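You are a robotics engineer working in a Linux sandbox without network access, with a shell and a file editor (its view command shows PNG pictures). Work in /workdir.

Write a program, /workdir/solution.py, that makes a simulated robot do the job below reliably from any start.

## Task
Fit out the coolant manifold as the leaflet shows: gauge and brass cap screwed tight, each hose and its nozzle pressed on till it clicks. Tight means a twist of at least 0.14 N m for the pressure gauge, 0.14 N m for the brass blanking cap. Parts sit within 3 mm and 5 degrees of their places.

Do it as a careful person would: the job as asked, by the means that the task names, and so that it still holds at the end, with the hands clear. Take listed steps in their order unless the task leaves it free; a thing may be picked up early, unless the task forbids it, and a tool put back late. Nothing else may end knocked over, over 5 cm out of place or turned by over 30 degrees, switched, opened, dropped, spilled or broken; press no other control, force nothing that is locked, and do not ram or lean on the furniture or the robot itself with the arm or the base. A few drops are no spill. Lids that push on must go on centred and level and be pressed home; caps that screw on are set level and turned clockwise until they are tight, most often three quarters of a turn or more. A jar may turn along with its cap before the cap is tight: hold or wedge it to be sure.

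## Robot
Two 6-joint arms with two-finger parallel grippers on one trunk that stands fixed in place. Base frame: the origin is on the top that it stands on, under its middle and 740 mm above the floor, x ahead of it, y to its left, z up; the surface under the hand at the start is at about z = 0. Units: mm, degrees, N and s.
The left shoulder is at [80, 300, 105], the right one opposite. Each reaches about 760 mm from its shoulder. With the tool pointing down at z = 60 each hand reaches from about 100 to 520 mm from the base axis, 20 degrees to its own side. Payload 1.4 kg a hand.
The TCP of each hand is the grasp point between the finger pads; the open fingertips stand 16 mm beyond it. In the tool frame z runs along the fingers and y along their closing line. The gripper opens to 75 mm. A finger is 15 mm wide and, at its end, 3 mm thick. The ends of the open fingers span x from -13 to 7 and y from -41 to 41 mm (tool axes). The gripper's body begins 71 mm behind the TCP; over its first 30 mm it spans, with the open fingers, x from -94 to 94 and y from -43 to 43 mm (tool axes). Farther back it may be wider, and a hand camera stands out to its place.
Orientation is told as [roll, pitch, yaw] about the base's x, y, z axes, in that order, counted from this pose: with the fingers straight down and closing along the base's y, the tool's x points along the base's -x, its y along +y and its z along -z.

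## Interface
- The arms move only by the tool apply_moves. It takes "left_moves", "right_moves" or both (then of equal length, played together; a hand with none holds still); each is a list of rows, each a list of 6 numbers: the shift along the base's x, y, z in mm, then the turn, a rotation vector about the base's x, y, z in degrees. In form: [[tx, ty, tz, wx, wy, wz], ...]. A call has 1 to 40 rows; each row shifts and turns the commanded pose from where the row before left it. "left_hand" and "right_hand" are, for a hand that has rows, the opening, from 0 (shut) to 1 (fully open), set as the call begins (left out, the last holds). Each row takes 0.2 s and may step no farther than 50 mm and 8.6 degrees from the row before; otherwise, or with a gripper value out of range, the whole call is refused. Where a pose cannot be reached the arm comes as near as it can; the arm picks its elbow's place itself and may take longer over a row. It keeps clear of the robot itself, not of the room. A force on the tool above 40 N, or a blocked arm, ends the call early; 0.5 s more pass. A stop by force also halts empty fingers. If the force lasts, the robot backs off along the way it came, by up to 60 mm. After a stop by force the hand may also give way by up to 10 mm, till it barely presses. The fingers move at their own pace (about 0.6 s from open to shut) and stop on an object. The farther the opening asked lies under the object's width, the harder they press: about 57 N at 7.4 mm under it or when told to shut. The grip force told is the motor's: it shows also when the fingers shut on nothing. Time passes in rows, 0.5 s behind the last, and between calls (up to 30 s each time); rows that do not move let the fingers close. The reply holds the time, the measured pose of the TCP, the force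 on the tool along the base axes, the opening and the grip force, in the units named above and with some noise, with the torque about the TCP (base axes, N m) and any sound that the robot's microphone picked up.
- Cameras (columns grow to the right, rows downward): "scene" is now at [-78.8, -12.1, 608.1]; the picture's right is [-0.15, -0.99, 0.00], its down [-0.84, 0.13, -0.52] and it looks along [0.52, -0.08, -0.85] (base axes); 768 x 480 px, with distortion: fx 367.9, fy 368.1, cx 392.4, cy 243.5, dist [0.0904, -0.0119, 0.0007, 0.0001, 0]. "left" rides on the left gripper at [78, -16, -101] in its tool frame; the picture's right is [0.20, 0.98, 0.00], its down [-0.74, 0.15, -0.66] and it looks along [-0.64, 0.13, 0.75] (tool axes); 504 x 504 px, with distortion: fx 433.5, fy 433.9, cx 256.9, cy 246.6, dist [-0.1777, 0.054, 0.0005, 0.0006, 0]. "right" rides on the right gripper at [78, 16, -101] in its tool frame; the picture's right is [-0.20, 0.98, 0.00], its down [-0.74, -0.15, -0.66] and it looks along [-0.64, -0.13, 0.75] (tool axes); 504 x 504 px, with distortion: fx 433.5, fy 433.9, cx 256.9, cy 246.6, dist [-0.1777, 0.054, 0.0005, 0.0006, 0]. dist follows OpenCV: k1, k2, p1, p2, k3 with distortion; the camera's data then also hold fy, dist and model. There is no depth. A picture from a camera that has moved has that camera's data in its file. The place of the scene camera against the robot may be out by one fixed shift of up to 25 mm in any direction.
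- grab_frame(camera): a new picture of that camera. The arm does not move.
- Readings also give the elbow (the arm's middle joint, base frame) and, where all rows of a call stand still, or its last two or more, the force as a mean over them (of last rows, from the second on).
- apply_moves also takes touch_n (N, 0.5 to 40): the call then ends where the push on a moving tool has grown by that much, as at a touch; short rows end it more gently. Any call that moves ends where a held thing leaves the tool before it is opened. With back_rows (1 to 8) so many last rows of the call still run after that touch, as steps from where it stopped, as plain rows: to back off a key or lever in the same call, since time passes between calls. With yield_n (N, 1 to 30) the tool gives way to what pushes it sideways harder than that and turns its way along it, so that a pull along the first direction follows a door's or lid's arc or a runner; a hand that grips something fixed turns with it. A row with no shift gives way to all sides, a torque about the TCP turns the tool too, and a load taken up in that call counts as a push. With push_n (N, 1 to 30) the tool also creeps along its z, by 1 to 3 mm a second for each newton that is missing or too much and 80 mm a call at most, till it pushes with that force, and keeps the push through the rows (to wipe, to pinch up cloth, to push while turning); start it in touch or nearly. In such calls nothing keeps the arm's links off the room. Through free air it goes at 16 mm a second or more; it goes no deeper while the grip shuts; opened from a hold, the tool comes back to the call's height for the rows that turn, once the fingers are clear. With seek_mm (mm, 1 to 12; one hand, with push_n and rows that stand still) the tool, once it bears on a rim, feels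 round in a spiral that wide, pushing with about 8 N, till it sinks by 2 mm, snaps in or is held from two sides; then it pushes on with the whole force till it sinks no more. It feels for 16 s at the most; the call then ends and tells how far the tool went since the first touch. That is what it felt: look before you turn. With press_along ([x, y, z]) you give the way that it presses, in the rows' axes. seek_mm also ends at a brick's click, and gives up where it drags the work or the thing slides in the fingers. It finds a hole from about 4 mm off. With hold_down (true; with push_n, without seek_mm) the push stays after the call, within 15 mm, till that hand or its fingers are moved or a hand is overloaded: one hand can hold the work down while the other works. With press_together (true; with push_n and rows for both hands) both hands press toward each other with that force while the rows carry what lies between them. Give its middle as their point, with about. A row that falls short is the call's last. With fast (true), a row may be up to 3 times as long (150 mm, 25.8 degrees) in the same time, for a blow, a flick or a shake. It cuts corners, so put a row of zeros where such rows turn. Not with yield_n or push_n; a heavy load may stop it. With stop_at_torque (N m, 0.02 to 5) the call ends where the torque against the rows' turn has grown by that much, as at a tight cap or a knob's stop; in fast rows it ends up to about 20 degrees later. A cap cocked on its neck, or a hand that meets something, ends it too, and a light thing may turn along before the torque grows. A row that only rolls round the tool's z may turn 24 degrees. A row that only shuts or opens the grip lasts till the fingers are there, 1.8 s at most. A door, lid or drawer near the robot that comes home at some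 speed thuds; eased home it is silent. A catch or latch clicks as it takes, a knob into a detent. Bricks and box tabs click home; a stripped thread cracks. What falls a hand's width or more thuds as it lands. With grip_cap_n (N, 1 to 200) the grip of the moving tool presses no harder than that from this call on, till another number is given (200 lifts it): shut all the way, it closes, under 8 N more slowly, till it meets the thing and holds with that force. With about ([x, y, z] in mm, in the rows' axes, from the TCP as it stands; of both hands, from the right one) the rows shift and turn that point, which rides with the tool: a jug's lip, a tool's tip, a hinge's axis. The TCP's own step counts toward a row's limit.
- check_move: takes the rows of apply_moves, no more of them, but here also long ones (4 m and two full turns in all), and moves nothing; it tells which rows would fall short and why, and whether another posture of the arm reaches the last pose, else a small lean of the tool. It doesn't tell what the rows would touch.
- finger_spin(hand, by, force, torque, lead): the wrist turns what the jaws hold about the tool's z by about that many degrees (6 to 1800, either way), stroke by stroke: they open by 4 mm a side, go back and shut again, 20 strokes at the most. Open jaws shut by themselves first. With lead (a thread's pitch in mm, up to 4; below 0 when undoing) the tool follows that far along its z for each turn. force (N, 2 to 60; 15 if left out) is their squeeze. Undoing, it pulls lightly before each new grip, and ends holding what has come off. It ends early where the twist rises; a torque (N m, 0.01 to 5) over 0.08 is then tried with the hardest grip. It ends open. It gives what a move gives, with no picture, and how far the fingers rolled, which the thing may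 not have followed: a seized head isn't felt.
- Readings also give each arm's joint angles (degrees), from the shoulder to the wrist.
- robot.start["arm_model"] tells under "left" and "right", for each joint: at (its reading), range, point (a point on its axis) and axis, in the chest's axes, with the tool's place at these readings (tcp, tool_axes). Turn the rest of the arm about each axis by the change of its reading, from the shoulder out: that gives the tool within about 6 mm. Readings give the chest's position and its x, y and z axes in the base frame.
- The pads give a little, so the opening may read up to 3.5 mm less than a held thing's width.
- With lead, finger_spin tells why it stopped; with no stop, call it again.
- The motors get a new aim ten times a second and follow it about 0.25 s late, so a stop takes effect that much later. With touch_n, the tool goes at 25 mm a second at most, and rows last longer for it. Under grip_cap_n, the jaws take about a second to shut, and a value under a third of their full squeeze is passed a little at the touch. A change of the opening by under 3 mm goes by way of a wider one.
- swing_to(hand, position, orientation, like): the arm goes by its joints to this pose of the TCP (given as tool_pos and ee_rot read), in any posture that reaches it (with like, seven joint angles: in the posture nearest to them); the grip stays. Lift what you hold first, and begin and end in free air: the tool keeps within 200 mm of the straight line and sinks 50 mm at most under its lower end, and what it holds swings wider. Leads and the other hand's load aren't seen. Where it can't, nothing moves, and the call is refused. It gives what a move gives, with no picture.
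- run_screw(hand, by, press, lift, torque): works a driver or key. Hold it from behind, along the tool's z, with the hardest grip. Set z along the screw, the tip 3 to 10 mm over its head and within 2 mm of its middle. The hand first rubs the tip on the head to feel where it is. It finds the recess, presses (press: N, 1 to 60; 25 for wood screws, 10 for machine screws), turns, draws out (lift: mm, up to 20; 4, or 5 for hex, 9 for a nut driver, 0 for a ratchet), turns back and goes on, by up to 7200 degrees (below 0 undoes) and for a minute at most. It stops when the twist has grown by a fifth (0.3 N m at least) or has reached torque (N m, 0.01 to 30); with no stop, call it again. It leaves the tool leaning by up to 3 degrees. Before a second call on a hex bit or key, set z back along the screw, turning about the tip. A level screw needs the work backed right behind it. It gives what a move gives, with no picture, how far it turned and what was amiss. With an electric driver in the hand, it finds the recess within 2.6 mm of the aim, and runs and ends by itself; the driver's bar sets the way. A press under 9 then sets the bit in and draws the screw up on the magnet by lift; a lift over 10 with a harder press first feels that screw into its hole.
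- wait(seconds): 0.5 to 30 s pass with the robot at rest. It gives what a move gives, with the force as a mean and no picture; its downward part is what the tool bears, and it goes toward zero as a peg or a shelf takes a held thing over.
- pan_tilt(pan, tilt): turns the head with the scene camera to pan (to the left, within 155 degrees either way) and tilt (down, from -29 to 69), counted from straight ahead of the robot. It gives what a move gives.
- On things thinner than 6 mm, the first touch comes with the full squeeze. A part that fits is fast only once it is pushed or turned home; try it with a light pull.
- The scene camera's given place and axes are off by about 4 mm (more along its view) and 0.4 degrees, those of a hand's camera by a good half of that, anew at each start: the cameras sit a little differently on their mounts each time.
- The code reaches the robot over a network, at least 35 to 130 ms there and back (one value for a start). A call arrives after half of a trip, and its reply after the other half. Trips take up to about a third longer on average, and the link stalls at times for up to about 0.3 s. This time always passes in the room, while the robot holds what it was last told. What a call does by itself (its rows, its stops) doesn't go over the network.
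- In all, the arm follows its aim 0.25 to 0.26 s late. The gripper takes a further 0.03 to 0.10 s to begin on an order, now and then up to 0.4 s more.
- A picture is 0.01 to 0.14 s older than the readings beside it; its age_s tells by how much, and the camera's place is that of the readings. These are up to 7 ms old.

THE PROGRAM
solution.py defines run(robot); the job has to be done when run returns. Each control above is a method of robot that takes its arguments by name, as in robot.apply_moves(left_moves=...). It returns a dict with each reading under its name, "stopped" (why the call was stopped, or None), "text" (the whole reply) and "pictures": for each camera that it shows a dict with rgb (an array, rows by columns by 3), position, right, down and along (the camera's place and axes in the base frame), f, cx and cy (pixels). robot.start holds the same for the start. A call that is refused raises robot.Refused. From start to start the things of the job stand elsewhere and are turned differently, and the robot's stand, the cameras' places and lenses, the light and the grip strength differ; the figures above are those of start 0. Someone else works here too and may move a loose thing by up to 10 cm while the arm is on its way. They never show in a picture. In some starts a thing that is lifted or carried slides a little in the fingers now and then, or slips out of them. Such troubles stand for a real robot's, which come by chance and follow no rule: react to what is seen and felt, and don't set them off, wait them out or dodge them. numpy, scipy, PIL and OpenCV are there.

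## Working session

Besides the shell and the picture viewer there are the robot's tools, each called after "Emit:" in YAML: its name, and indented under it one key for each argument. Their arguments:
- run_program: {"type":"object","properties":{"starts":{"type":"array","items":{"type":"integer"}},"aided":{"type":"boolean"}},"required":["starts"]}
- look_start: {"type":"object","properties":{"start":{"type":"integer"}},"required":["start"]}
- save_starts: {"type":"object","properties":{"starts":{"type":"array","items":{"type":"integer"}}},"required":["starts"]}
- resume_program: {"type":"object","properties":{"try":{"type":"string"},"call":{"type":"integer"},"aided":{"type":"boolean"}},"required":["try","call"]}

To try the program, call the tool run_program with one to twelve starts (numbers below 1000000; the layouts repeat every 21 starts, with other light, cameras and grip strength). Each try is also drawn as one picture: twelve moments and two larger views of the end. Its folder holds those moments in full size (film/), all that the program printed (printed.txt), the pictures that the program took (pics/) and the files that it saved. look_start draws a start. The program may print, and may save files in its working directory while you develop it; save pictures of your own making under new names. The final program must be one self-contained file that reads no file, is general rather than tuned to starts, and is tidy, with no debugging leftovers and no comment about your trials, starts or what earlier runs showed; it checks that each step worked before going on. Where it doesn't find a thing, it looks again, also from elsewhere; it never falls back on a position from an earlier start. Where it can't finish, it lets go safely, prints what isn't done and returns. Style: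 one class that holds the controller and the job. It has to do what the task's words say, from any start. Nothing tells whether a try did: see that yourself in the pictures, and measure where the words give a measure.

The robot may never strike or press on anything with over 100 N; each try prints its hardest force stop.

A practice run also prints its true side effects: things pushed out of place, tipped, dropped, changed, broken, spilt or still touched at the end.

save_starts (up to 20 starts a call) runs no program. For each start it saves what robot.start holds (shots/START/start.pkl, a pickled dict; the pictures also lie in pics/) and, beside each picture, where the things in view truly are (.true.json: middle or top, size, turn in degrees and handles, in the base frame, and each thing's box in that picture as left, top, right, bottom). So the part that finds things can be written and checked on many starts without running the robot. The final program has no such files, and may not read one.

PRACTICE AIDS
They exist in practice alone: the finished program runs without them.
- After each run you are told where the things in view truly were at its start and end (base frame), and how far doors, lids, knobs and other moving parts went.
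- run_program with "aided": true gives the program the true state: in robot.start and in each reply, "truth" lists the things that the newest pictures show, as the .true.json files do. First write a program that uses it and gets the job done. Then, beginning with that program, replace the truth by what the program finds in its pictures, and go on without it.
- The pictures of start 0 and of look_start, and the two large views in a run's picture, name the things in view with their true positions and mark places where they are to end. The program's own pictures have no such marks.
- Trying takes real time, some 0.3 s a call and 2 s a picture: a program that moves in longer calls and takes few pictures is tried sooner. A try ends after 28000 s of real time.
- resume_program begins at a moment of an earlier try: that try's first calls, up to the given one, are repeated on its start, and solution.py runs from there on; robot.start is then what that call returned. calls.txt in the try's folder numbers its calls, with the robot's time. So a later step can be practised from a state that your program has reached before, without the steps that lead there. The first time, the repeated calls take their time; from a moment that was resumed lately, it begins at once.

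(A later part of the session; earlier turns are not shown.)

Emit:
run_program:
  starts: [135,136,137,138,139,140,141,142,143,144,145,146]
  aided: false

```text
start 135: the program ran to its end; ended at 906 s after 564 calls; force stops 0; side effects: none; picture: runs/050_start135/film.png
truly, at the start (base frame, mm): pressure gauge middle [231.0, -99.0, 17.0], turned -81.0 degrees; brass blanking cap middle [166.0, -169.0, 8.0], turned 58.0 degrees; long coolant hose middle [493.0, 56.0, 63.0], turned -105.0 degrees; medium coolant hose middle [441.0, 70.0, 49.0], turned -105.0 degrees; short coolant hose middle [106.0, -85.0, 25.0], turned -33.0 degrees; needle nozzle middle [254.0, -308.0, 20.0], turned 128.0 degrees; shower nozzle middle [433.0, -176.0, 16.0], turned 88.0 degrees; wide nozzle middle [273.0, -258.0, 14.0], turned 42.0 degrees; yellow collet middle [419.0, 232.0, 23.0], turned -90.0 degrees; blue collet middle [363.0, 232.0, 23.0], turned -90.0 degrees; blue collet middle [307.0, 232.0, 23.0], turned -90.0 degrees; ball stylus middle [419.0, 178.0, 47.0], turned -90.0 degrees; spot drill middle [363.0, 178.0, 43.0], turned -90.0 degrees; collet block middle [335.0, 205.0, 9.0], turned -90.0 degrees; nozzle peg board middle [340.0, -375.0, 9.0], turned -90.0 degrees; engraving point middle [307.0, 178.0, 42.0], turned -90.0 degrees
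truly, at the end (base frame, mm): pressure gauge middle [340.0, -70.0, 51.0], turned -20.0 degrees; brass blanking cap middle [340.0, -270.0, 42.0], turned 8.0 degrees; long coolant hose middle [340.0, -170.0, 89.0], turned -105.0 degrees; medium coolant hose middle [340.0, -128.0, 75.0], turned -135.0 degrees; short coolant hose middle [340.0, -212.0, 61.0], turned -64.0 degrees; needle nozzle middle [340.0, -170.0, 154.0], turned 76.0 degrees; shower nozzle middle [340.0, -128.0, 122.0], turned -163.0 degrees; wide nozzle middle [340.0, -212.0, 92.0], turned 152.0 degrees; nozzle peg board middle [340.0, -375.0, 9.0], turned -90.0 degrees; coolant manifold leaflet middle [619.0, -214.0, 133.0], turned -89.0 degrees; spot drill middle [363.0, 178.0, 43.0], turned -90.0 degrees; edge finder middle [251.0, 178.0, 45.0], turned -90.0 degrees; blue collet middle [307.0, 232.0, 23.0], turned -90.0 degrees; engraving point middle [307.0, 178.0, 42.0], turned -90.0 degrees; blue collet middle [363.0, 232.0, 23.0], turned -90.0 degrees; ball stylus middle [419.0, 178.0, 47.0], turned -90.0 degrees
Setback in fit: it is not where it was
Setback in fit: no free way
The manifold is fitted out.

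start 136: the program ran to its end; ended at 752 s after 451 calls; force stops 0; side effects: none; picture: runs/050_start136/film.png
truly, at the start (base frame, mm): pressure gauge middle [248.0, -170.0, 17.0], turned 132.0 degrees; brass blanking cap middle [432.0, -255.0, 8.0], turned -123.0 degrees; long coolant hose middle [407.0, -5.0, 63.0], turned -84.0 degrees; medium coolant hose middle [354.0, -10.0, 49.0], turned -84.0 degrees; short coolant hose middle [279.0, -113.0, 25.0], turned 159.0 degrees; needle nozzle middle [173.0, -326.0, 20.0], turned 169.0 degrees; shower nozzle middle [296.0, -509.0, 16.0], turned 5.0 degrees; yellow collet middle [419.0, 182.0, 23.0], turned -90.0 degrees; blue collet middle [363.0, 182.0, 23.0], turned -90.0 degrees; blue collet middle [307.0, 182.0, 23.0], turned -90.0 degrees; knurled collet nut middle [255.0, 289.0, 11.0], turned -90.0 degrees; nozzle peg board middle [340.0, -425.0, 9.0], turned -90.0 degrees; knurled collet nut middle [255.0, 363.0, 11.0], turned -90.0 degrees; ball stylus middle [419.0, 128.0, 47.0], turned -90.0 degrees; spot drill middle [363.0, 128.0, 43.0], turned -90.0 degrees; collet block middle [335.0, 155.0, 9.0], turned -90.0 degrees
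truly, at the end (base frame, mm): pressure gauge middle [340.0, -120.0, 51.0], turned 118.0 degrees; brass blanking cap middle [340.0, -320.0, 42.0], turned 27.0 degrees; long coolant hose middle [340.0, -220.0, 89.0], turned -142.0 degrees; medium coolant hose middle [340.0, -178.0, 75.0], turned -168.0 degrees; short coolant hose middle [340.0, -262.0, 61.0], turned -122.0 degrees; needle nozzle middle [340.0, -220.0, 154.0], turned 120.0 degrees; shower nozzle middle [340.0, -178.0, 122.0], turned 105.0 degrees; wide nozzle middle [340.0, -262.0, 92.0], turned -138.0 degrees; blue collet middle [307.0, 182.0, 23.0], turned -90.0 degrees; blue collet middle [363.0, 182.0, 23.0], turned -90.0 degrees; spot drill middle [363.0, 128.0, 43.0], turned -90.0 degrees; knurled collet nut middle [255.0, 289.0, 11.0], turned -90.0 degrees; edge finder middle [251.0, 128.0, 45.0], turned -90.0 degrees; engraving point middle [307.0, 128.0, 42.0], turned -90.0 degrees; yellow collet middle [251.0, 182.0, 23.0], turned -90.0 degrees; knurled collet nut middle [255.0, 363.0, 11.0], turned -90.0 degrees
The manifold is fitted out.

start 137: the program ran to its end; ended at 798 s after 492 calls; force stops 0; side effects: none; picture: runs/050_start137/film.png
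truly, at the start (base frame, mm): pressure gauge middle [214.0, 326.0, 17.0], turned -147.0 degrees; brass blanking cap middle [205.0, 155.0, 8.0], turned -7.0 degrees; long coolant hose middle [525.0, 251.0, 63.0], turned -149.0 degrees; medium coolant hose middle [497.0, 297.0, 49.0], turned -149.0 degrees; short coolant hose middle [407.0, 164.0, 25.0], turned -82.0 degrees; needle nozzle middle [344.0, 142.0, 20.0], turned -92.0 degrees; shower nozzle middle [345.0, 64.0, 16.0], turned 120.0 degrees; wide nozzle middle [135.0, -72.0, 14.0], turned 79.0 degrees; hose peg board middle [482.0, 320.0, 9.0], turned -149.0 degrees; engraving point middle [520.0, 439.0, 42.0], turned -135.0 degrees; spot drill middle [559.0, 400.0, 43.0], turned -135.0 degrees; edge finder middle [480.0, 479.0, 45.0], turned -135.0 degrees; ball stylus middle [599.0, 360.0, 47.0], turned -135.0 degrees; collet block middle [559.0, 438.0, 9.0], turned -135.0 degrees; blue collet middle [558.0, 477.0, 23.0], turned -135.0 degrees; yellow collet middle [518.0, 517.0, 23.0], turned -135.0 degrees
truly, at the end (base frame, mm): pressure gauge middle [368.0, 240.0, 51.0], turned -127.0 degrees; brass blanking cap middle [226.0, 99.0, 42.0], turned -68.0 degrees; long coolant hose middle [297.0, 170.0, 89.0], turned 152.0 degrees; medium coolant hose middle [327.0, 199.0, 75.0], turned -169.0 degrees; short coolant hose middle [267.0, 140.0, 61.0], turned -92.0 degrees; needle nozzle middle [297.0, 170.0, 154.0], turned -120.0 degrees; shower nozzle middle [327.0, 200.0, 122.0], turned 41.0 degrees; wide nozzle middle [267.0, 140.0, 92.0], turned -151.0 degrees
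The manifold is fitted out.

start 138: the program ran to its end; ended at 836 s after 540 calls; force stops 0; side effects: none; picture: runs/050_start138/film.png
truly, at the start (base frame, mm): pressure gauge middle [173.0, -213.0, 17.0], turned 75.0 degrees; brass blanking cap middle [354.0, -356.0, 13.0], turned -81.0 degrees; long coolant hose middle [403.0, -13.0, 63.0], turned -90.0 degrees; medium coolant hose middle [349.0, -13.0, 49.0], turned -90.0 degrees; short coolant hose middle [242.0, -209.0, 25.0], turned 88.0 degrees; needle nozzle middle [419.0, -203.0, 20.0], turned -172.0 degrees; shower nozzle middle [258.0, -503.0, 16.0], turned -48.0 degrees; yellow collet middle [419.0, 182.0, 23.0], turned -90.0 degrees; blue collet middle [363.0, 182.0, 23.0], turned -90.0 degrees; blue collet middle [307.0, 182.0, 23.0], turned -90.0 degrees; knurled collet nut middle [255.0, 289.0, 11.0], turned -90.0 degrees; nozzle peg board middle [339.0, -412.0, 9.0], turned -89.0 degrees; knurled collet nut middle [255.0, 363.0, 11.0], turned -90.0 degrees; ball stylus middle [419.0, 128.0, 47.0], turned -90.0 degrees; spot drill middle [363.0, 128.0, 43.0], turned -90.0 degrees; collet block middle [335.0, 155.0, 9.0], turned -90.0 degrees
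truly, at the end (base frame, mm): pressure gauge middle [340.0, -120.0, 51.0], turned 145.0 degrees; brass blanking cap middle [340.0, -320.0, 42.0], turned -66.0 degrees; long coolant hose middle [340.0, -220.0, 89.0], turned -90.0 degrees; medium coolant hose middle [340.0, -178.0, 75.0], turned -148.0 degrees; short coolant hose middle [340.0, -262.0, 61.0], turned -142.0 degrees; needle nozzle middle [340.0, -220.0, 154.0], turned 99.0 degrees; shower nozzle middle [340.0, -178.0, 122.0], turned -17.0 degrees; wide nozzle middle [340.0, -262.0, 92.0], turned 178.0 degrees; blue collet middle [307.0, 182.0, 23.0], turned -90.0 degrees; blue collet middle [363.0, 182.0, 23.0], turned -90.0 degrees; knurled collet nut middle [255.0, 289.0, 11.0], turned -90.0 degrees; spot drill middle [363.0, 128.0, 43.0], turned -90.0 degrees; edge finder middle [251.0, 128.0, 45.0], turned -90.0 degrees; coolant manifold leaflet middle [590.0, -250.0, 133.0], turned -82.0 degrees; engraving point middle [307.0, 128.0, 42.0], turned -90.0 degrees; yellow collet middle [251.0, 182.0, 23.0], turned -90.0 degrees
The manifold is fitted out.

start 139: the program ran to its end; ended at 837 s after 486 calls; force stops 0; side effects: none; picture: runs/050_start139/film.png
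truly, at the start (base frame, mm): pressure gauge middle [306.0, -220.0, 17.0], turned 111.0 degrees; brass blanking cap middle [129.0, 13.0, 8.0], turned -8.0 degrees; long coolant hose middle [382.0, 121.0, 63.0], turned -90.0 degrees; medium coolant hose middle [328.0, 121.0, 49.0], turned -90.0 degrees; short coolant hose middle [365.0, -121.0, 25.0], turned -54.0 degrees; needle nozzle middle [285.0, -233.0, 6.0], turned 134.0 degrees; shower nozzle middle [250.0, -393.0, 16.0], turned 27.0 degrees; wide nozzle middle [322.0, -286.0, 24.0], turned -40.0 degrees; ball stylus middle [319.0, 228.0, 47.0], turned -90.0 degrees; yellow collet middle [319.0, 282.0, 23.0], turned -90.0 degrees; spot drill middle [263.0, 228.0, 43.0], turned -90.0 degrees; blue collet middle [263.0, 282.0, 23.0], turned -90.0 degrees; hose peg board middle [301.0, 121.0, 9.0], turned -90.0 degrees; nozzle peg board middle [268.0, -306.0, 9.0], turned -91.0 degrees; coolant manifold leaflet middle [508.0, -156.0, 133.0], turned -92.0 degrees; collet block middle [235.0, 255.0, 9.0], turned -90.0 degrees
truly, at the end (base frame, mm): pressure gauge middle [240.0, -20.0, 51.0], turned -179.0 degrees; brass blanking cap middle [240.0, -220.0, 42.0], turned -8.0 degrees; long coolant hose middle [240.0, -120.0, 89.0], turned -89.0 degrees; medium coolant hose middle [240.0, -78.0, 75.0], turned -119.0 degrees; short coolant hose middle [240.0, -162.0, 61.0], turned -23.0 degrees; needle nozzle middle [240.0, -120.0, 154.0], turned 64.0 degrees; shower nozzle middle [240.0, -78.0, 122.0], turned 47.0 degrees; wide nozzle middle [240.0, -162.0, 92.0], turned -1.0 degrees; ball stylus middle [319.0, 228.0, 47.0], turned -90.0 degrees; spot drill middle [263.0, 228.0, 43.0], turned -90.0 degrees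; yellow collet middle [319.0, 282.0, 23.0], turned -90.0 degrees; blue collet middle [263.0, 282.0, 23.0], turned -90.0 degrees; coolant manifold leaflet middle [508.0, -156.0, 133.0], turned -92.0 degrees; tool holder leaflet middle [489.0, 500.0, 133.0], turned -90.0 degrees; engraving point middle [207.0, 228.0, 42.0], turned -90.0 degrees; blue collet middle [207.0, 282.0, 23.0], turned -90.0 degrees
The manifold is fitted out.

start 140: the program ran to its end; ended at 806 s after 515 calls; force stops 0; side effects: none; picture: runs/050_start140/film.png
truly, at the start (base frame, mm): pressure gauge middle [433.0, -264.0, 17.0], turned 11.0 degrees; brass blanking cap middle [172.0, -329.0, 8.0], turned -42.0 degrees; long coolant hose middle [366.0, -28.0, 63.0], turned -118.0 degrees; medium coolant hose middle [319.0, -3.0, 49.0], turned -118.0 degrees; short coolant hose middle [423.0, -161.0, 25.0], turned 123.0 degrees; needle nozzle middle [223.0, -220.0, 20.0], turned 109.0 degrees; shower nozzle middle [284.0, -318.0, 16.0], turned 69.0 degrees; wide nozzle middle [249.0, -117.0, 14.0], turned 86.0 degrees; yellow collet middle [419.0, 182.0, 23.0], turned -90.0 degrees; blue collet middle [363.0, 182.0, 23.0], turned -90.0 degrees; blue collet middle [307.0, 182.0, 23.0], turned -90.0 degrees; coolant manifold leaflet middle [574.0, -293.0, 133.0], turned -91.0 degrees; knurled collet nut middle [255.0, 289.0, 11.0], turned -90.0 degrees; nozzle peg board middle [340.0, -425.0, 9.0], turned -90.0 degrees; ball stylus middle [419.0, 128.0, 47.0], turned -90.0 degrees; knurled collet nut middle [255.0, 363.0, 11.0], turned -90.0 degrees
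truly, at the end (base frame, mm): pressure gauge middle [340.0, -120.0, 51.0], turned -109.0 degrees; brass blanking cap middle [340.0, -320.0, 42.0], turned 58.0 degrees; long coolant hose middle [340.0, -220.0, 89.0], turned 164.0 degrees; medium coolant hose middle [340.0, -178.0, 75.0], turned 143.0 degrees; short coolant hose middle [340.0, -262.0, 61.0], turned 103.0 degrees; needle nozzle middle [340.0, -220.0, 154.0], turned 157.0 degrees; shower nozzle middle [340.0, -178.0, 122.0], turned 158.0 degrees; wide nozzle middle [340.0, -262.0, 92.0], turned 156.0 degrees; coolant manifold leaflet middle [574.0, -293.0, 133.0], turned -91.0 degrees; blue collet middle [307.0, 182.0, 23.0], turned -90.0 degrees; blue collet middle [363.0, 182.0, 23.0], turned -90.0 degrees; spot drill middle [363.0, 128.0, 43.0], turned -90.0 degrees; knurled collet nut middle [255.0, 289.0, 11.0], turned -90.0 degrees; edge finder middle [251.0, 128.0, 45.0], turned -90.0 degrees; engraving point middle [307.0, 128.0, 42.0], turned -90.0 degrees; yellow collet middle [251.0, 182.0, 23.0], turned -90.0 degrees
The manifold is fitted out.

start 141: the program ran to its end; ended at 757 s after 471 calls; force stops 0; side effects: none; picture: runs/050_start141/film.png
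truly, at the start (base frame, mm): pressure gauge middle [426.0, -250.0, 17.0], turned -97.0 degrees; brass blanking cap middle [253.0, -231.0, 8.0], turned 29.0 degrees; long coolant hose middle [529.0, -11.0, 63.0], turned -94.0 degrees; medium coolant hose middle [475.0, -7.0, 49.0], turned -94.0 degrees; short coolant hose middle [58.0, -117.0, 25.0], turned 95.0 degrees; needle nozzle middle [270.0, -186.0, 20.0], turned -134.0 degrees; shower nozzle middle [258.0, -311.0, 16.0], turned -46.0 degrees; wide nozzle middle [183.0, -239.0, 14.0], turned -67.0 degrees; yellow collet middle [419.0, 182.0, 23.0], turned -90.0 degrees; blue collet middle [363.0, 182.0, 23.0], turned -90.0 degrees; blue collet middle [307.0, 182.0, 23.0], turned -90.0 degrees; knurled collet nut middle [255.0, 289.0, 11.0], turned -90.0 degrees; nozzle peg board middle [340.0, -425.0, 9.0], turned -90.0 degrees; ball stylus middle [419.0, 128.0, 47.0], turned -90.0 degrees; spot drill middle [363.0, 128.0, 43.0], turned -90.0 degrees; knurled collet nut middle [255.0, 363.0, 11.0], turned -90.0 degrees
truly, at the end (base frame, mm): pressure gauge middle [340.0, -120.0, 51.0], turned 43.0 degrees; brass blanking cap middle [340.0, -320.0, 42.0], turned 8.0 degrees; long coolant hose middle [340.0, -220.0, 89.0], turned -94.0 degrees; medium coolant hose middle [340.0, -178.0, 75.0], turned -124.0 degrees; short coolant hose middle [340.0, -262.0, 61.0], turned 125.0 degrees; needle nozzle middle [340.0, -220.0, 154.0], turned 147.0 degrees; shower nozzle middle [340.0, -178.0, 122.0], turned -65.0 degrees; wide nozzle middle [340.0, -262.0, 92.0], turned -68.0 degrees; coolant manifold leaflet middle [588.0, -287.0, 133.0], turned -92.0 degrees; blue collet middle [363.0, 182.0, 23.0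], turned -90.0 degrees; blue collet middle [307.0, 182.0, 23.0], turned -90.0 degrees; spot drill middle [363.0, 128.0, 43.0], turned -90.0 degrees; knurled collet nut middle [255.0, 289.0, 11.0], turned -90.0 degrees; yellow collet middle [419.0, 182.0, 23.0], turned -90.0 degrees; edge finder middle [251.0, 128.0, 45.0], turned -90.0 degrees; engraving point middle [307.0, 128.0, 42.0], turned -90.0 degrees
The manifold is fitted out.

start 142: the program ran to its end; ended at 741 s after 473 calls; force stops 0; side effects: none; picture: runs/050_start142/film.png
truly, at the start (base frame, mm): pressure gauge middle [244.0, -305.0, 17.0], turned -77.0 degrees; brass blanking cap middle [176.0, -198.0, 8.0], turned -137.0 degrees; long coolant hose middle [289.0, -11.0, 63.0], turned -73.0 degrees; medium coolant hose middle [238.0, -27.0, 49.0], turned -73.0 degrees; short coolant hose middle [417.0, 14.0, 25.0], turned -98.0 degrees; needle nozzle middle [251.0, -198.0, 20.0], turned -84.0 degrees; shower nozzle middle [275.0, -518.0, 16.0], turned 24.0 degrees; yellow collet middle [419.0, 182.0, 23.0], turned -90.0 degrees; blue collet middle [363.0, 182.0, 23.0], turned -90.0 degrees; blue collet middle [307.0, 182.0, 23.0], turned -90.0 degrees; knurled collet nut middle [255.0, 289.0, 11.0], turned -90.0 degrees; nozzle peg board middle [340.0, -425.0, 9.0], turned -90.0 degrees; ball stylus middle [419.0, 128.0, 47.0], turned -90.0 degrees; knurled collet nut middle [255.0, 363.0, 11.0], turned -90.0 degrees; spot drill middle [363.0, 128.0, 43.0], turned -90.0 degrees; collet block middle [335.0, 155.0, 9.0], turned -90.0 degrees
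truly, at the end (base frame, mm): pressure gauge middle [340.0, -120.0, 51.0], turned 2.0 degrees; brass blanking cap middle [340.0, -320.0, 42.0], turned -76.0 degrees; long coolant hose middle [340.0, -220.0, 89.0], turned 167.0 degrees; medium coolant hose middle [340.0, -178.0, 75.0], turned -142.0 degrees; short coolant hose middle [340.0, -262.0, 61.0], turned -119.0 degrees; needle nozzle middle [340.0, -220.0, 154.0], turned -74.0 degrees; shower nozzle middle [340.0, -178.0, 122.0], turned 54.0 degrees; wide nozzle middle [340.0, -262.0, 92.0], turned 68.0 degrees; coolant manifold leaflet middle [597.0, -232.0, 133.0], turned -94.0 degrees; blue collet middle [363.0, 182.0, 23.0], turned -90.0 degrees; blue collet middle [307.0, 182.0, 23.0], turned -90.0 degrees; knurled collet nut middle [255.0, 289.0, 11.0], turned -90.0 degrees; spot drill middle [363.0, 128.0, 43.0], turned -90.0 degrees; edge finder middle [251.0, 128.0, 45.0], turned -90.0 degrees; engraving point middle [307.0, 128.0, 42.0], turned -90.0 degrees; knurled collet nut middle [255.0, 363.0, 11.0], turned -90.0 degrees
The manifold is fitted out.

start 143: the program ran to its end; ended at 788 s after 474 calls; force stops 0; side effects: none; picture: runs/050_start143/film.png
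truly, at the start (base frame, mm): pressure gauge middle [311.0, 330.0, 17.0], turned -108.0 degrees; brass blanking cap middle [233.0, 277.0, 8.0], turned 93.0 degrees; long coolant hose middle [520.0, 325.0, 63.0], turned -121.0 degrees; medium coolant hose middle [474.0, 353.0, 49.0], turned -121.0 degrees; short coolant hose middle [237.0, 374.0, 25.0], turned -166.0 degrees; needle nozzle middle [389.0, 164.0, 20.0], turned -169.0 degrees; shower nozzle middle [149.0, 178.0, 16.0], turned -125.0 degrees; wide nozzle middle [-8.0, 196.0, 14.0], turned 106.0 degrees; hose peg board middle [451.0, 367.0, 9.0], turned -121.0 degrees; engraving point middle [520.0, 439.0, 42.0], turned -135.0 degrees; spot drill middle [559.0, 400.0, 43.0], turned -135.0 degrees; edge finder middle [480.0, 479.0, 45.0], turned -135.0 degrees; ball stylus middle [599.0, 360.0, 47.0], turned -135.0 degrees; collet block middle [559.0, 438.0, 9.0], turned -135.0 degrees; blue collet middle [558.0, 477.0, 23.0], turned -135.0 degrees; yellow collet middle [518.0, 517.0, 23.0], turned -135.0 degrees
truly, at the end (base frame, mm): pressure gauge middle [368.0, 240.0, 51.0], turned -7.0 degrees; brass blanking cap middle [226.0, 99.0, 42.0], turned 44.0 degrees; long coolant hose middle [297.0, 170.0, 89.0], turned -121.0 degrees; medium coolant hose middle [327.0, 199.0, 75.0], turned 88.0 degrees; short coolant hose middle [267.0, 140.0, 61.0], turned -98.0 degrees; needle nozzle middle [297.0, 170.0, 154.0], turned 122.0 degrees; shower nozzle middle [327.0, 200.0, 122.0], turned -104.0 degrees; wide nozzle middle [267.0, 140.0, 92.0], turned 166.0 degrees
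The manifold is fitted out.

start 144: the program ran to its end; ended at 824 s after 518 calls; force stops 0; side effects: none; picture: runs/050_start144/film.png
truly, at the start (base frame, mm): pressure gauge middle [428.0, -287.0, 17.0], turned -58.0 degrees; brass blanking cap middle [137.0, -271.0, 8.0], turned 148.0 degrees; long coolant hose middle [357.0, -46.0, 63.0], turned -111.0 degrees; medium coolant hose middle [306.0, -27.0, 49.0], turned -111.0 degrees; short coolant hose middle [273.0, -292.0, 25.0], turned 94.0 degrees; needle nozzle middle [249.0, -128.0, 20.0], turned 88.0 degrees; yellow collet middle [419.0, 182.0, 23.0], turned -90.0 degrees; blue collet middle [363.0, 182.0, 23.0], turned -90.0 degrees; blue collet middle [307.0, 182.0, 23.0], turned -90.0 degrees; knurled collet nut middle [255.0, 289.0, 11.0], turned -90.0 degrees; nozzle peg board middle [340.0, -425.0, 9.0], turned -90.0 degrees; ball stylus middle [419.0, 128.0, 47.0], turned -90.0 degrees; spot drill middle [363.0, 128.0, 43.0], turned -90.0 degrees; knurled collet nut middle [255.0, 363.0, 11.0], turned -90.0 degrees; collet block middle [335.0, 155.0, 9.0], turned -90.0 degrees; coolant manifold leaflet middle [595.0, -291.0, 133.0], turned -92.0 degrees
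truly, at the end (base frame, mm): pressure gauge middle [340.0, -120.0, 51.0], turned -148.0 degrees; brass blanking cap middle [340.0, -320.0, 42.0], turned 28.0 degrees; long coolant hose middle [340.0, -220.0, 89.0], turned -110.0 degrees; medium coolant hose middle [340.0, -178.0, 75.0], turned 130.0 degrees; short coolant hose middle [340.0, -262.0, 61.0], turned -136.0 degrees; needle nozzle middle [340.0, -220.0, 154.0], turned 108.0 degrees; shower nozzle middle [340.0, -178.0, 122.0], turned -135.0 degrees; wide nozzle middle [340.0, -262.0, 92.0], turned 159.0 degrees; coolant manifold leaflet middle [595.0, -291.0, 133.0], turned -92.0 degrees; blue collet middle [363.0, 182.0, 23.0], turned -90.0 degrees; blue collet middle [307.0, 182.0, 23.0], turned -90.0 degrees; spot drill middle [363.0, 128.0, 43.0], turned -90.0 degrees; knurled collet nut middle [255.0, 289.0, 11.0], turned -90.0 degrees; edge finder middle [251.0, 128.0, 45.0], turned -90.0 degrees; engraving point middle [307.0, 128.0, 42.0], turned -90.0 degrees; knurled collet nut middle [255.0, 363.0, 11.0], turned -90.0 degrees
The manifold is fitted out.

start 145: the program ran to its end; ended at 822 s after 523 calls; force stops 0; side effects: none; picture: runs/050_start145/film.png
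truly, at the start (base frame, mm): pressure gauge middle [448.0, -122.0, 17.0], turned -130.0 degrees; brass blanking cap middle [378.0, -71.0, 8.0], turned -121.0 degrees; long coolant hose middle [520.0, 93.0, 63.0], turned -88.0 degrees; medium coolant hose middle [466.0, 91.0, 49.0], turned -88.0 degrees; short coolant hose middle [283.0, -195.0, 8.0], turned 85.0 degrees; needle nozzle middle [350.0, -411.0, 20.0], turned 42.0 degrees; shower nozzle middle [211.0, -192.0, 16.0], turned -92.0 degrees; wide nozzle middle [264.0, -348.0, 24.0], turned 39.0 degrees; yellow collet middle [419.0, 282.0, 23.0], turned -90.0 degrees; blue collet middle [363.0, 282.0, 23.0], turned -90.0 degrees; ball stylus middle [419.0, 228.0, 47.0], turned -90.0 degrees; spot drill middle [363.0, 228.0, 43.0], turned -90.0 degrees; blue collet middle [307.0, 282.0, 23.0], turned -90.0 degrees; collet block middle [335.0, 255.0, 9.0], turned -90.0 degrees; engraving point middle [307.0, 228.0, 42.0], turned -90.0 degrees; yellow collet middle [251.0, 282.0, 23.0], turned -90.0 degrees
truly, at the end (base frame, mm): pressure gauge middle [340.0, -20.0, 51.0], turned -160.0 degrees; brass blanking cap middle [340.0, -220.0, 42.0], turned -53.0 degrees; long coolant hose middle [340.0, -120.0, 89.0], turned -88.0 degrees; medium coolant hose middle [340.0, -78.0, 75.0], turned -135.0 degrees; short coolant hose middle [340.0, -162.0, 61.0], turned -43.0 degrees; needle nozzle middle [340.0, -120.0, 154.0], turned 1.0 degrees; shower nozzle middle [340.0, -78.0, 122.0], turned -101.0 degrees; wide nozzle middle [340.0, -162.0, 92.0], turned 168.0 degrees; spot drill middle [363.0, 228.0, 43.0], turned -90.0 degrees; edge finder middle [251.0, 228.0, 45.0], turned -90.0 degrees; engraving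 point middle [307.0, 228.0, 42.0], turned -90.0 degrees; ball stylus middle [419.0, 228.0, 47.0], turned -90.0 degrees; blue collet middle [363.0, 282.0, 23.0], turned -90.0 degrees; blue collet middle [307.0, 282.0, 23.0], turned -90.0 degrees; nozzle peg board middle [252.0, -335.0, 9.0], turned -97.0 degrees; yellow collet middle [419.0, 282.0, 23.0], turned -90.0 degrees
The manifold is fitted out.

start 146: the program ran to its end; ended at 745 s after 490 calls; force stops 0; side effects: none; picture: runs/050_start146/film.png
truly, at the start (base frame, mm): pressure gauge middle [434.0, -163.0, 17.0], turned 180.0 degrees; brass blanking cap middle [228.0, -136.0, 8.0], turned -76.0 degrees; long coolant hose middle [435.0, 119.0, 63.0], turned -96.0 degrees; medium coolant hose middle [382.0, 124.0, 49.0], turned -96.0 degrees; short coolant hose middle [283.0, -27.0, 25.0], turned 71.0 degrees; needle nozzle middle [444.0, -78.0, 20.0], turned -108.0 degrees; shower nozzle middle [176.0, -190.0, 16.0], turned -49.0 degrees; wide nozzle middle [311.0, -400.0, 14.0], turned -129.0 degrees; yellow collet middle [419.0, 282.0, 23.0], turned -90.0 degrees; blue collet middle [363.0, 282.0, 23.0], turned -90.0 degrees; ball stylus middle [419.0, 228.0, 47.0], turned -90.0 degrees; spot drill middle [363.0, 228.0, 43.0], turned -90.0 degrees; blue collet middle [307.0, 282.0, 23.0], turned -90.0 degrees; nozzle peg board middle [340.0, -325.0, 9.0], turned -90.0 degrees; collet block middle [335.0, 255.0, 9.0], turned -90.0 degrees; engraving point middle [307.0, 228.0, 42.0], turned -90.0 degrees
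truly, at the end (base frame, mm): pressure gauge middle [340.0, -20.0, 51.0], turned 149.0 degrees; brass blanking cap middle [340.0, -220.0, 42.0], turned -36.0 degrees; long coolant hose middle [340.0, -120.0, 89.0], turned -97.0 degrees; medium coolant hose middle [340.0, -78.0, 75.0], turned -159.0 degrees; short coolant hose middle [340.0, -162.0, 61.0], turned 120.0 degrees; needle nozzle middle [340.0, -120.0, 154.0], turned -147.0 degrees; shower nozzle middle [340.0, -78.0, 122.0], turned 10.0 degrees; wide nozzle middle [340.0, -162.0, 92.0], turned -19.0 degrees; edge finder middle [251.0, 228.0, 45.0], turned -90.0 degrees; spot drill middle [363.0, 228.0, 43.0], turned -90.0 degrees; engraving point middle [307.0, 228.0, 42.0], turned -90.0 degrees; nozzle peg board middle [340.0, -325.0, 9.0], turned -90.0 degrees; ball stylus middle [419.0, 228.0, 47.0], turned -90.0 degrees; blue collet middle [307.0, 282.0, 23.0], turned -90.0 degrees; blue collet middle [363.0, 282.0, 23.0], turned -90.0 degrees; yellow collet middle [251.0, 282.0, 23.0], turned -90.0 degrees
The manifold is fitted out.
```

```bash
cd /workdir && cmp solution.py tmp/sol_049.py && cmp solution.py runs/050_start146/solution.py && cmp solution.py runs/049_start151/solution.py && echo "same as tried" && grep -c "open(\|truth\|pickle\|imwrite" solution.py; grep -H Setback runs/049_*/printed.txt runs/050_*/printed.txt | sed 's/runs.//; s/.printed.txt//; s/Setback in fit: //; s/the move was stopped.*left the tool.*/LEFT THE TOOL/'; tail -qn1 runs/049_*/printed.txt runs/050_*/printed.txt | sort | uniq -c
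python - <<'E'
import cv2,glob,numpy as np,sys
sys.path.insert(0,'.')
ims=[]
for d in sorted(glob.glob('runs/049_*')+glob.glob('runs/050_*')):
    fs=sorted(glob.glob(d+'/pics/*_right.png')+glob.glob(d+'/pics/*_left.png'),key=lambda f:int(f.split('/')[-1].split('_')[0]))
    im=cv2.resize(cv2.imread(fs[-2]),(230,230),interpolation=cv2.INTER_AREA)[::-1,::-1].copy(); cv2.putText(im,d[-3:],(4,18),0,.6,(0,255,255),2); ims.append(im)
ims.append(0*ims[0]); cv2.imwrite('tmp/m.png',np.vstack([np.hstack(ims[i:i+6]) for i in range(0,24,6)]))
E
```

```text
same as tried
0
049_start150:it is not where it was
049_start152:LEFT THE TOOL
049_start152:LEFT THE TOOL
049_start152:out of reach
049_start153:no free way
049_start155:LEFT THE TOOL
049_start155:LEFT THE TOOL
049_start155:LEFT THE TOOL
049_start172:it slipped out of the fingers
049_start172:LEFT THE TOOL
050_start135:it is not where it was
050_start135:no free way
     23 The manifold is fitted out.
```

View /workdir/tmp/m.png

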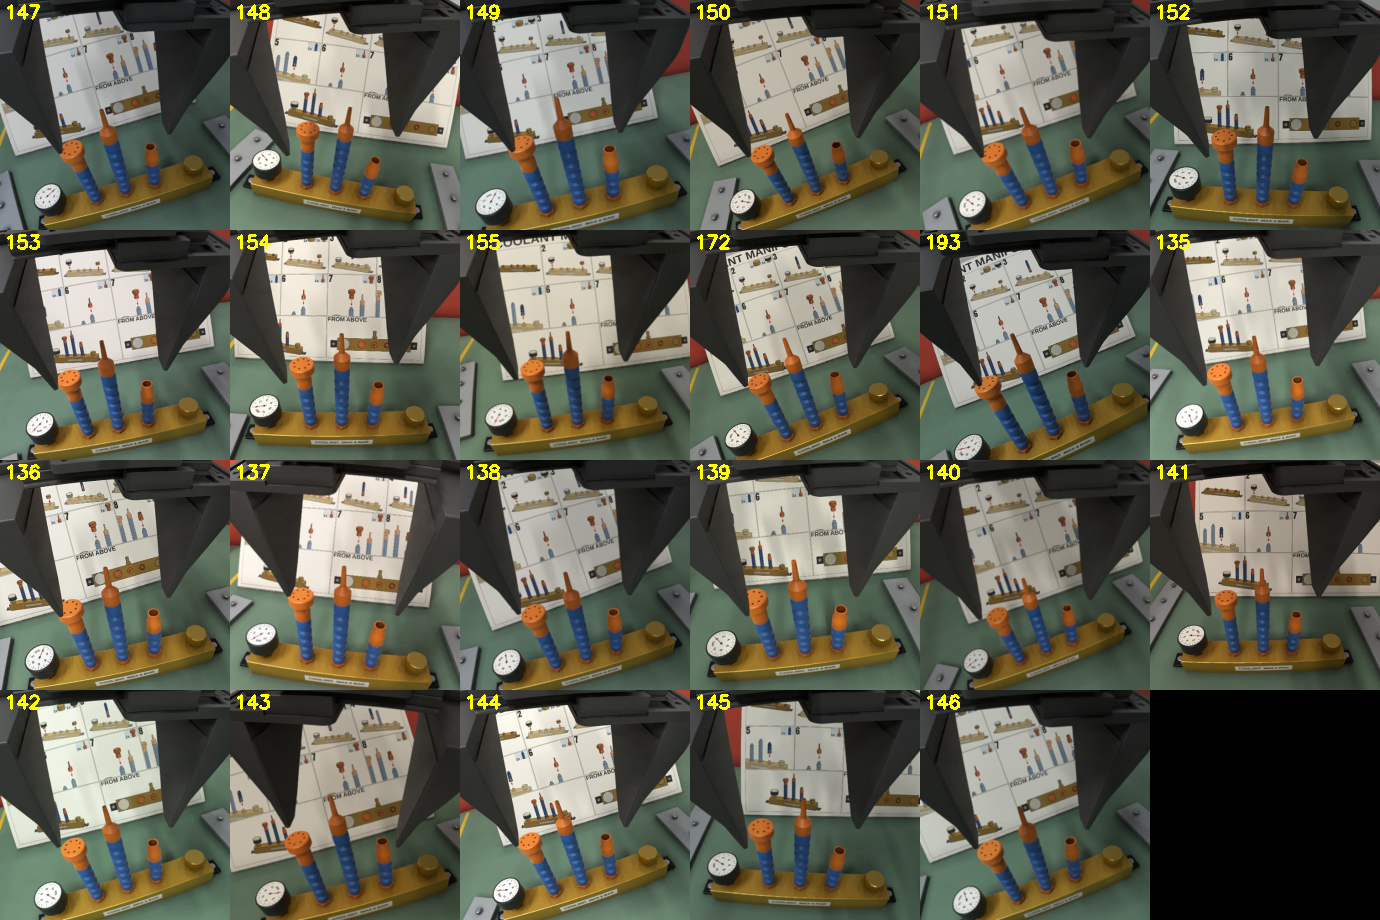

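```bash
cd /workdir && md5sum solution.py tmp/sol_049.py dev/sol.py && python3 -m py_compile solution.py && echo compiled && wc -l solution.py && grep -n "^class \|^def \|^import \|^from " solution.py && echo "--- file/truth use:" && grep -n -i "truth\|pickle\|open(\|imwrite\|np\.save\|np\.load" solution.py; echo "--- prints:"; grep -n "print(" solution.py
```

```text
a589baaccfac9a401d0de5b29335b65e  solution.py
a589baaccfac9a401d0de5b29335b65e  tmp/sol_049.py
a589baaccfac9a401d0de5b29335b65e  dev/sol.py
compiled
1986 solution.py
7:from contextlib import contextmanager, suppress
8:from itertools import product, takewhile
9:from types import SimpleNamespace as Bag
11:import cv2
12:import numpy as np
13:from scipy import ndimage
14:from scipy.spatial.transform import Rotation
21:def length(v):
25:def unit(v):
29:def turn(vector):
34:def turn_of(matrix):
38:def angle_between(a, b):
42:def swing(a, b):
48:def frame(rotation=np.eye(3), position=np.zeros(3)):
55:def inverse(pose):
59:def carry(pose, points):
63:def shifted(pose, shift):
67:def aligned(pose, axis, position):
72:def nudged(pose, step):
77:def step_between(start, end):
82:def circle(count):
87:def ramp(value, zero, one):
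106:def read_pose(reply, side):
111:def read_camera(picture):
116:def make_arm(start, side):
135:def link_ends(arm, joints):
141:def forward(arm, joints):
150:def backward(arm, pose):
167:def joint_error(arm, joints, calibration):
176:def placed_root(arm):
180:def true_tool(arm, read_joints, calibration):
185:def true_mount(arm, calibration):
189:def joints_for(arm, pose):
195:def joint_room(arm, joints):
202:def camera_slopes(arm, read_joints, calibration):
209:def calibrate(arm, rounds):
224:def hose_profile(joints):
230:def falls(profile):
243:def make_part(name, colour, profile, seat, hold, base=None):
282:def make_view(picture, pose):
306:def to_pixels(view, points):
317:def project(view, points):
321:def at_height(view, pixels, height):
328:def floor_of(view, height):
334:def veil(view, balls):
346:def sample(image, pixels, outside=0):
354:def in_sight(view, points, farthest=FAR):
362:def line_edge(a, b, outward, count):
368:def ring_edge(centre, radius, count):
373:def prism_outline(corners, bottom, top, eye, counts):
383:def manifold_edges(eye):
397:def behind_part(part, eye, points):
408:def part_outline(part, eye):
434:def part_edges(part, eye):
441:def find_edges(view, pixels, normals, inside, outside, reach):
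465:def match_edges(view, groups, in_camera, reach):
483:def fit_edges(view, edges, in_camera, pose, weight, reaches, start=None, bleed=0.):
506:def coverage(fit):
511:def loosened(weight, spread):
516:def aim_at_manifold(view, span):
535:def find_manifold(view):
560:def ball_chain(start, end, radius, count):
565:def moved(pose, balls):
570:def hand_balls(arm, opening):
581:def part_balls(part):
587:def link_balls(arm, joints):
598:def ball_gap(some, others):
604:def prism_gap(across, balls, height):
611:def block_gap(balls, middle, half, height):
616:def own_gap(hand, links):
622:def part_gap(balls, thing):
638:def distance_map(region):
644:def bulk_maps(covered, unseen):
656:def slant_map(bulky, paper):
664:def on_map(distances, points):
676:def manifold_mask(view, blocks):
686:def evidence_for(view, family):
694:def middle_of(thing):
698:def has_fallen(thing):
702:def apart(thing, other):
707:def is_nut(thing, others):
713:def agree(new, old):
719:def rests(part, by_manifold):
736:def is_borne(thing):
742:def silhouette(view, part, pose, scale):
757:def patch(image, corner, shape):
761:def rim_of(mask):
765:def slide_template(view, evidence, seed, part, rest, scale):
782:def grade(view, evidence, thing, scale):
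794:def fit_part(view, part, pose, spread, reaches=(8, 5, 3, 2, 2)):
803:def fit_resting(view, thing, reaches=(8, 5, 3, 2, 2)):
818:def orient_cap(view, thing):
828:def clarity(thing):
833:def merit(thing, known, close):
839:def find_parts(view, family, wanted, allowed, close, known=()):
894:class Setback(Exception):
898:def tool_rotation(heading, tilt, spin=0.):
904:def opening_for(part):
908:def seeking(attempt):
913:def seated(part):
917:def standing(part, place):
921:def resting_pose(part, rotation, spot):
928:def lying(part, pose):
932:def best_first(options, cost):
937:def lifted(tool):
941:def raised(tool):
945:def standoff(part, grip):
950:def way_in(part, pose, grip, away):
956:class Job:
1985:def run(robot):
--- file/truth use:
--- prints:
1955:            print(f"Setback in {step.__name__}: {trouble}")
1982:        print("Not done: " + ", ".join(faults) if faults else "The manifold is fitted out.")
```

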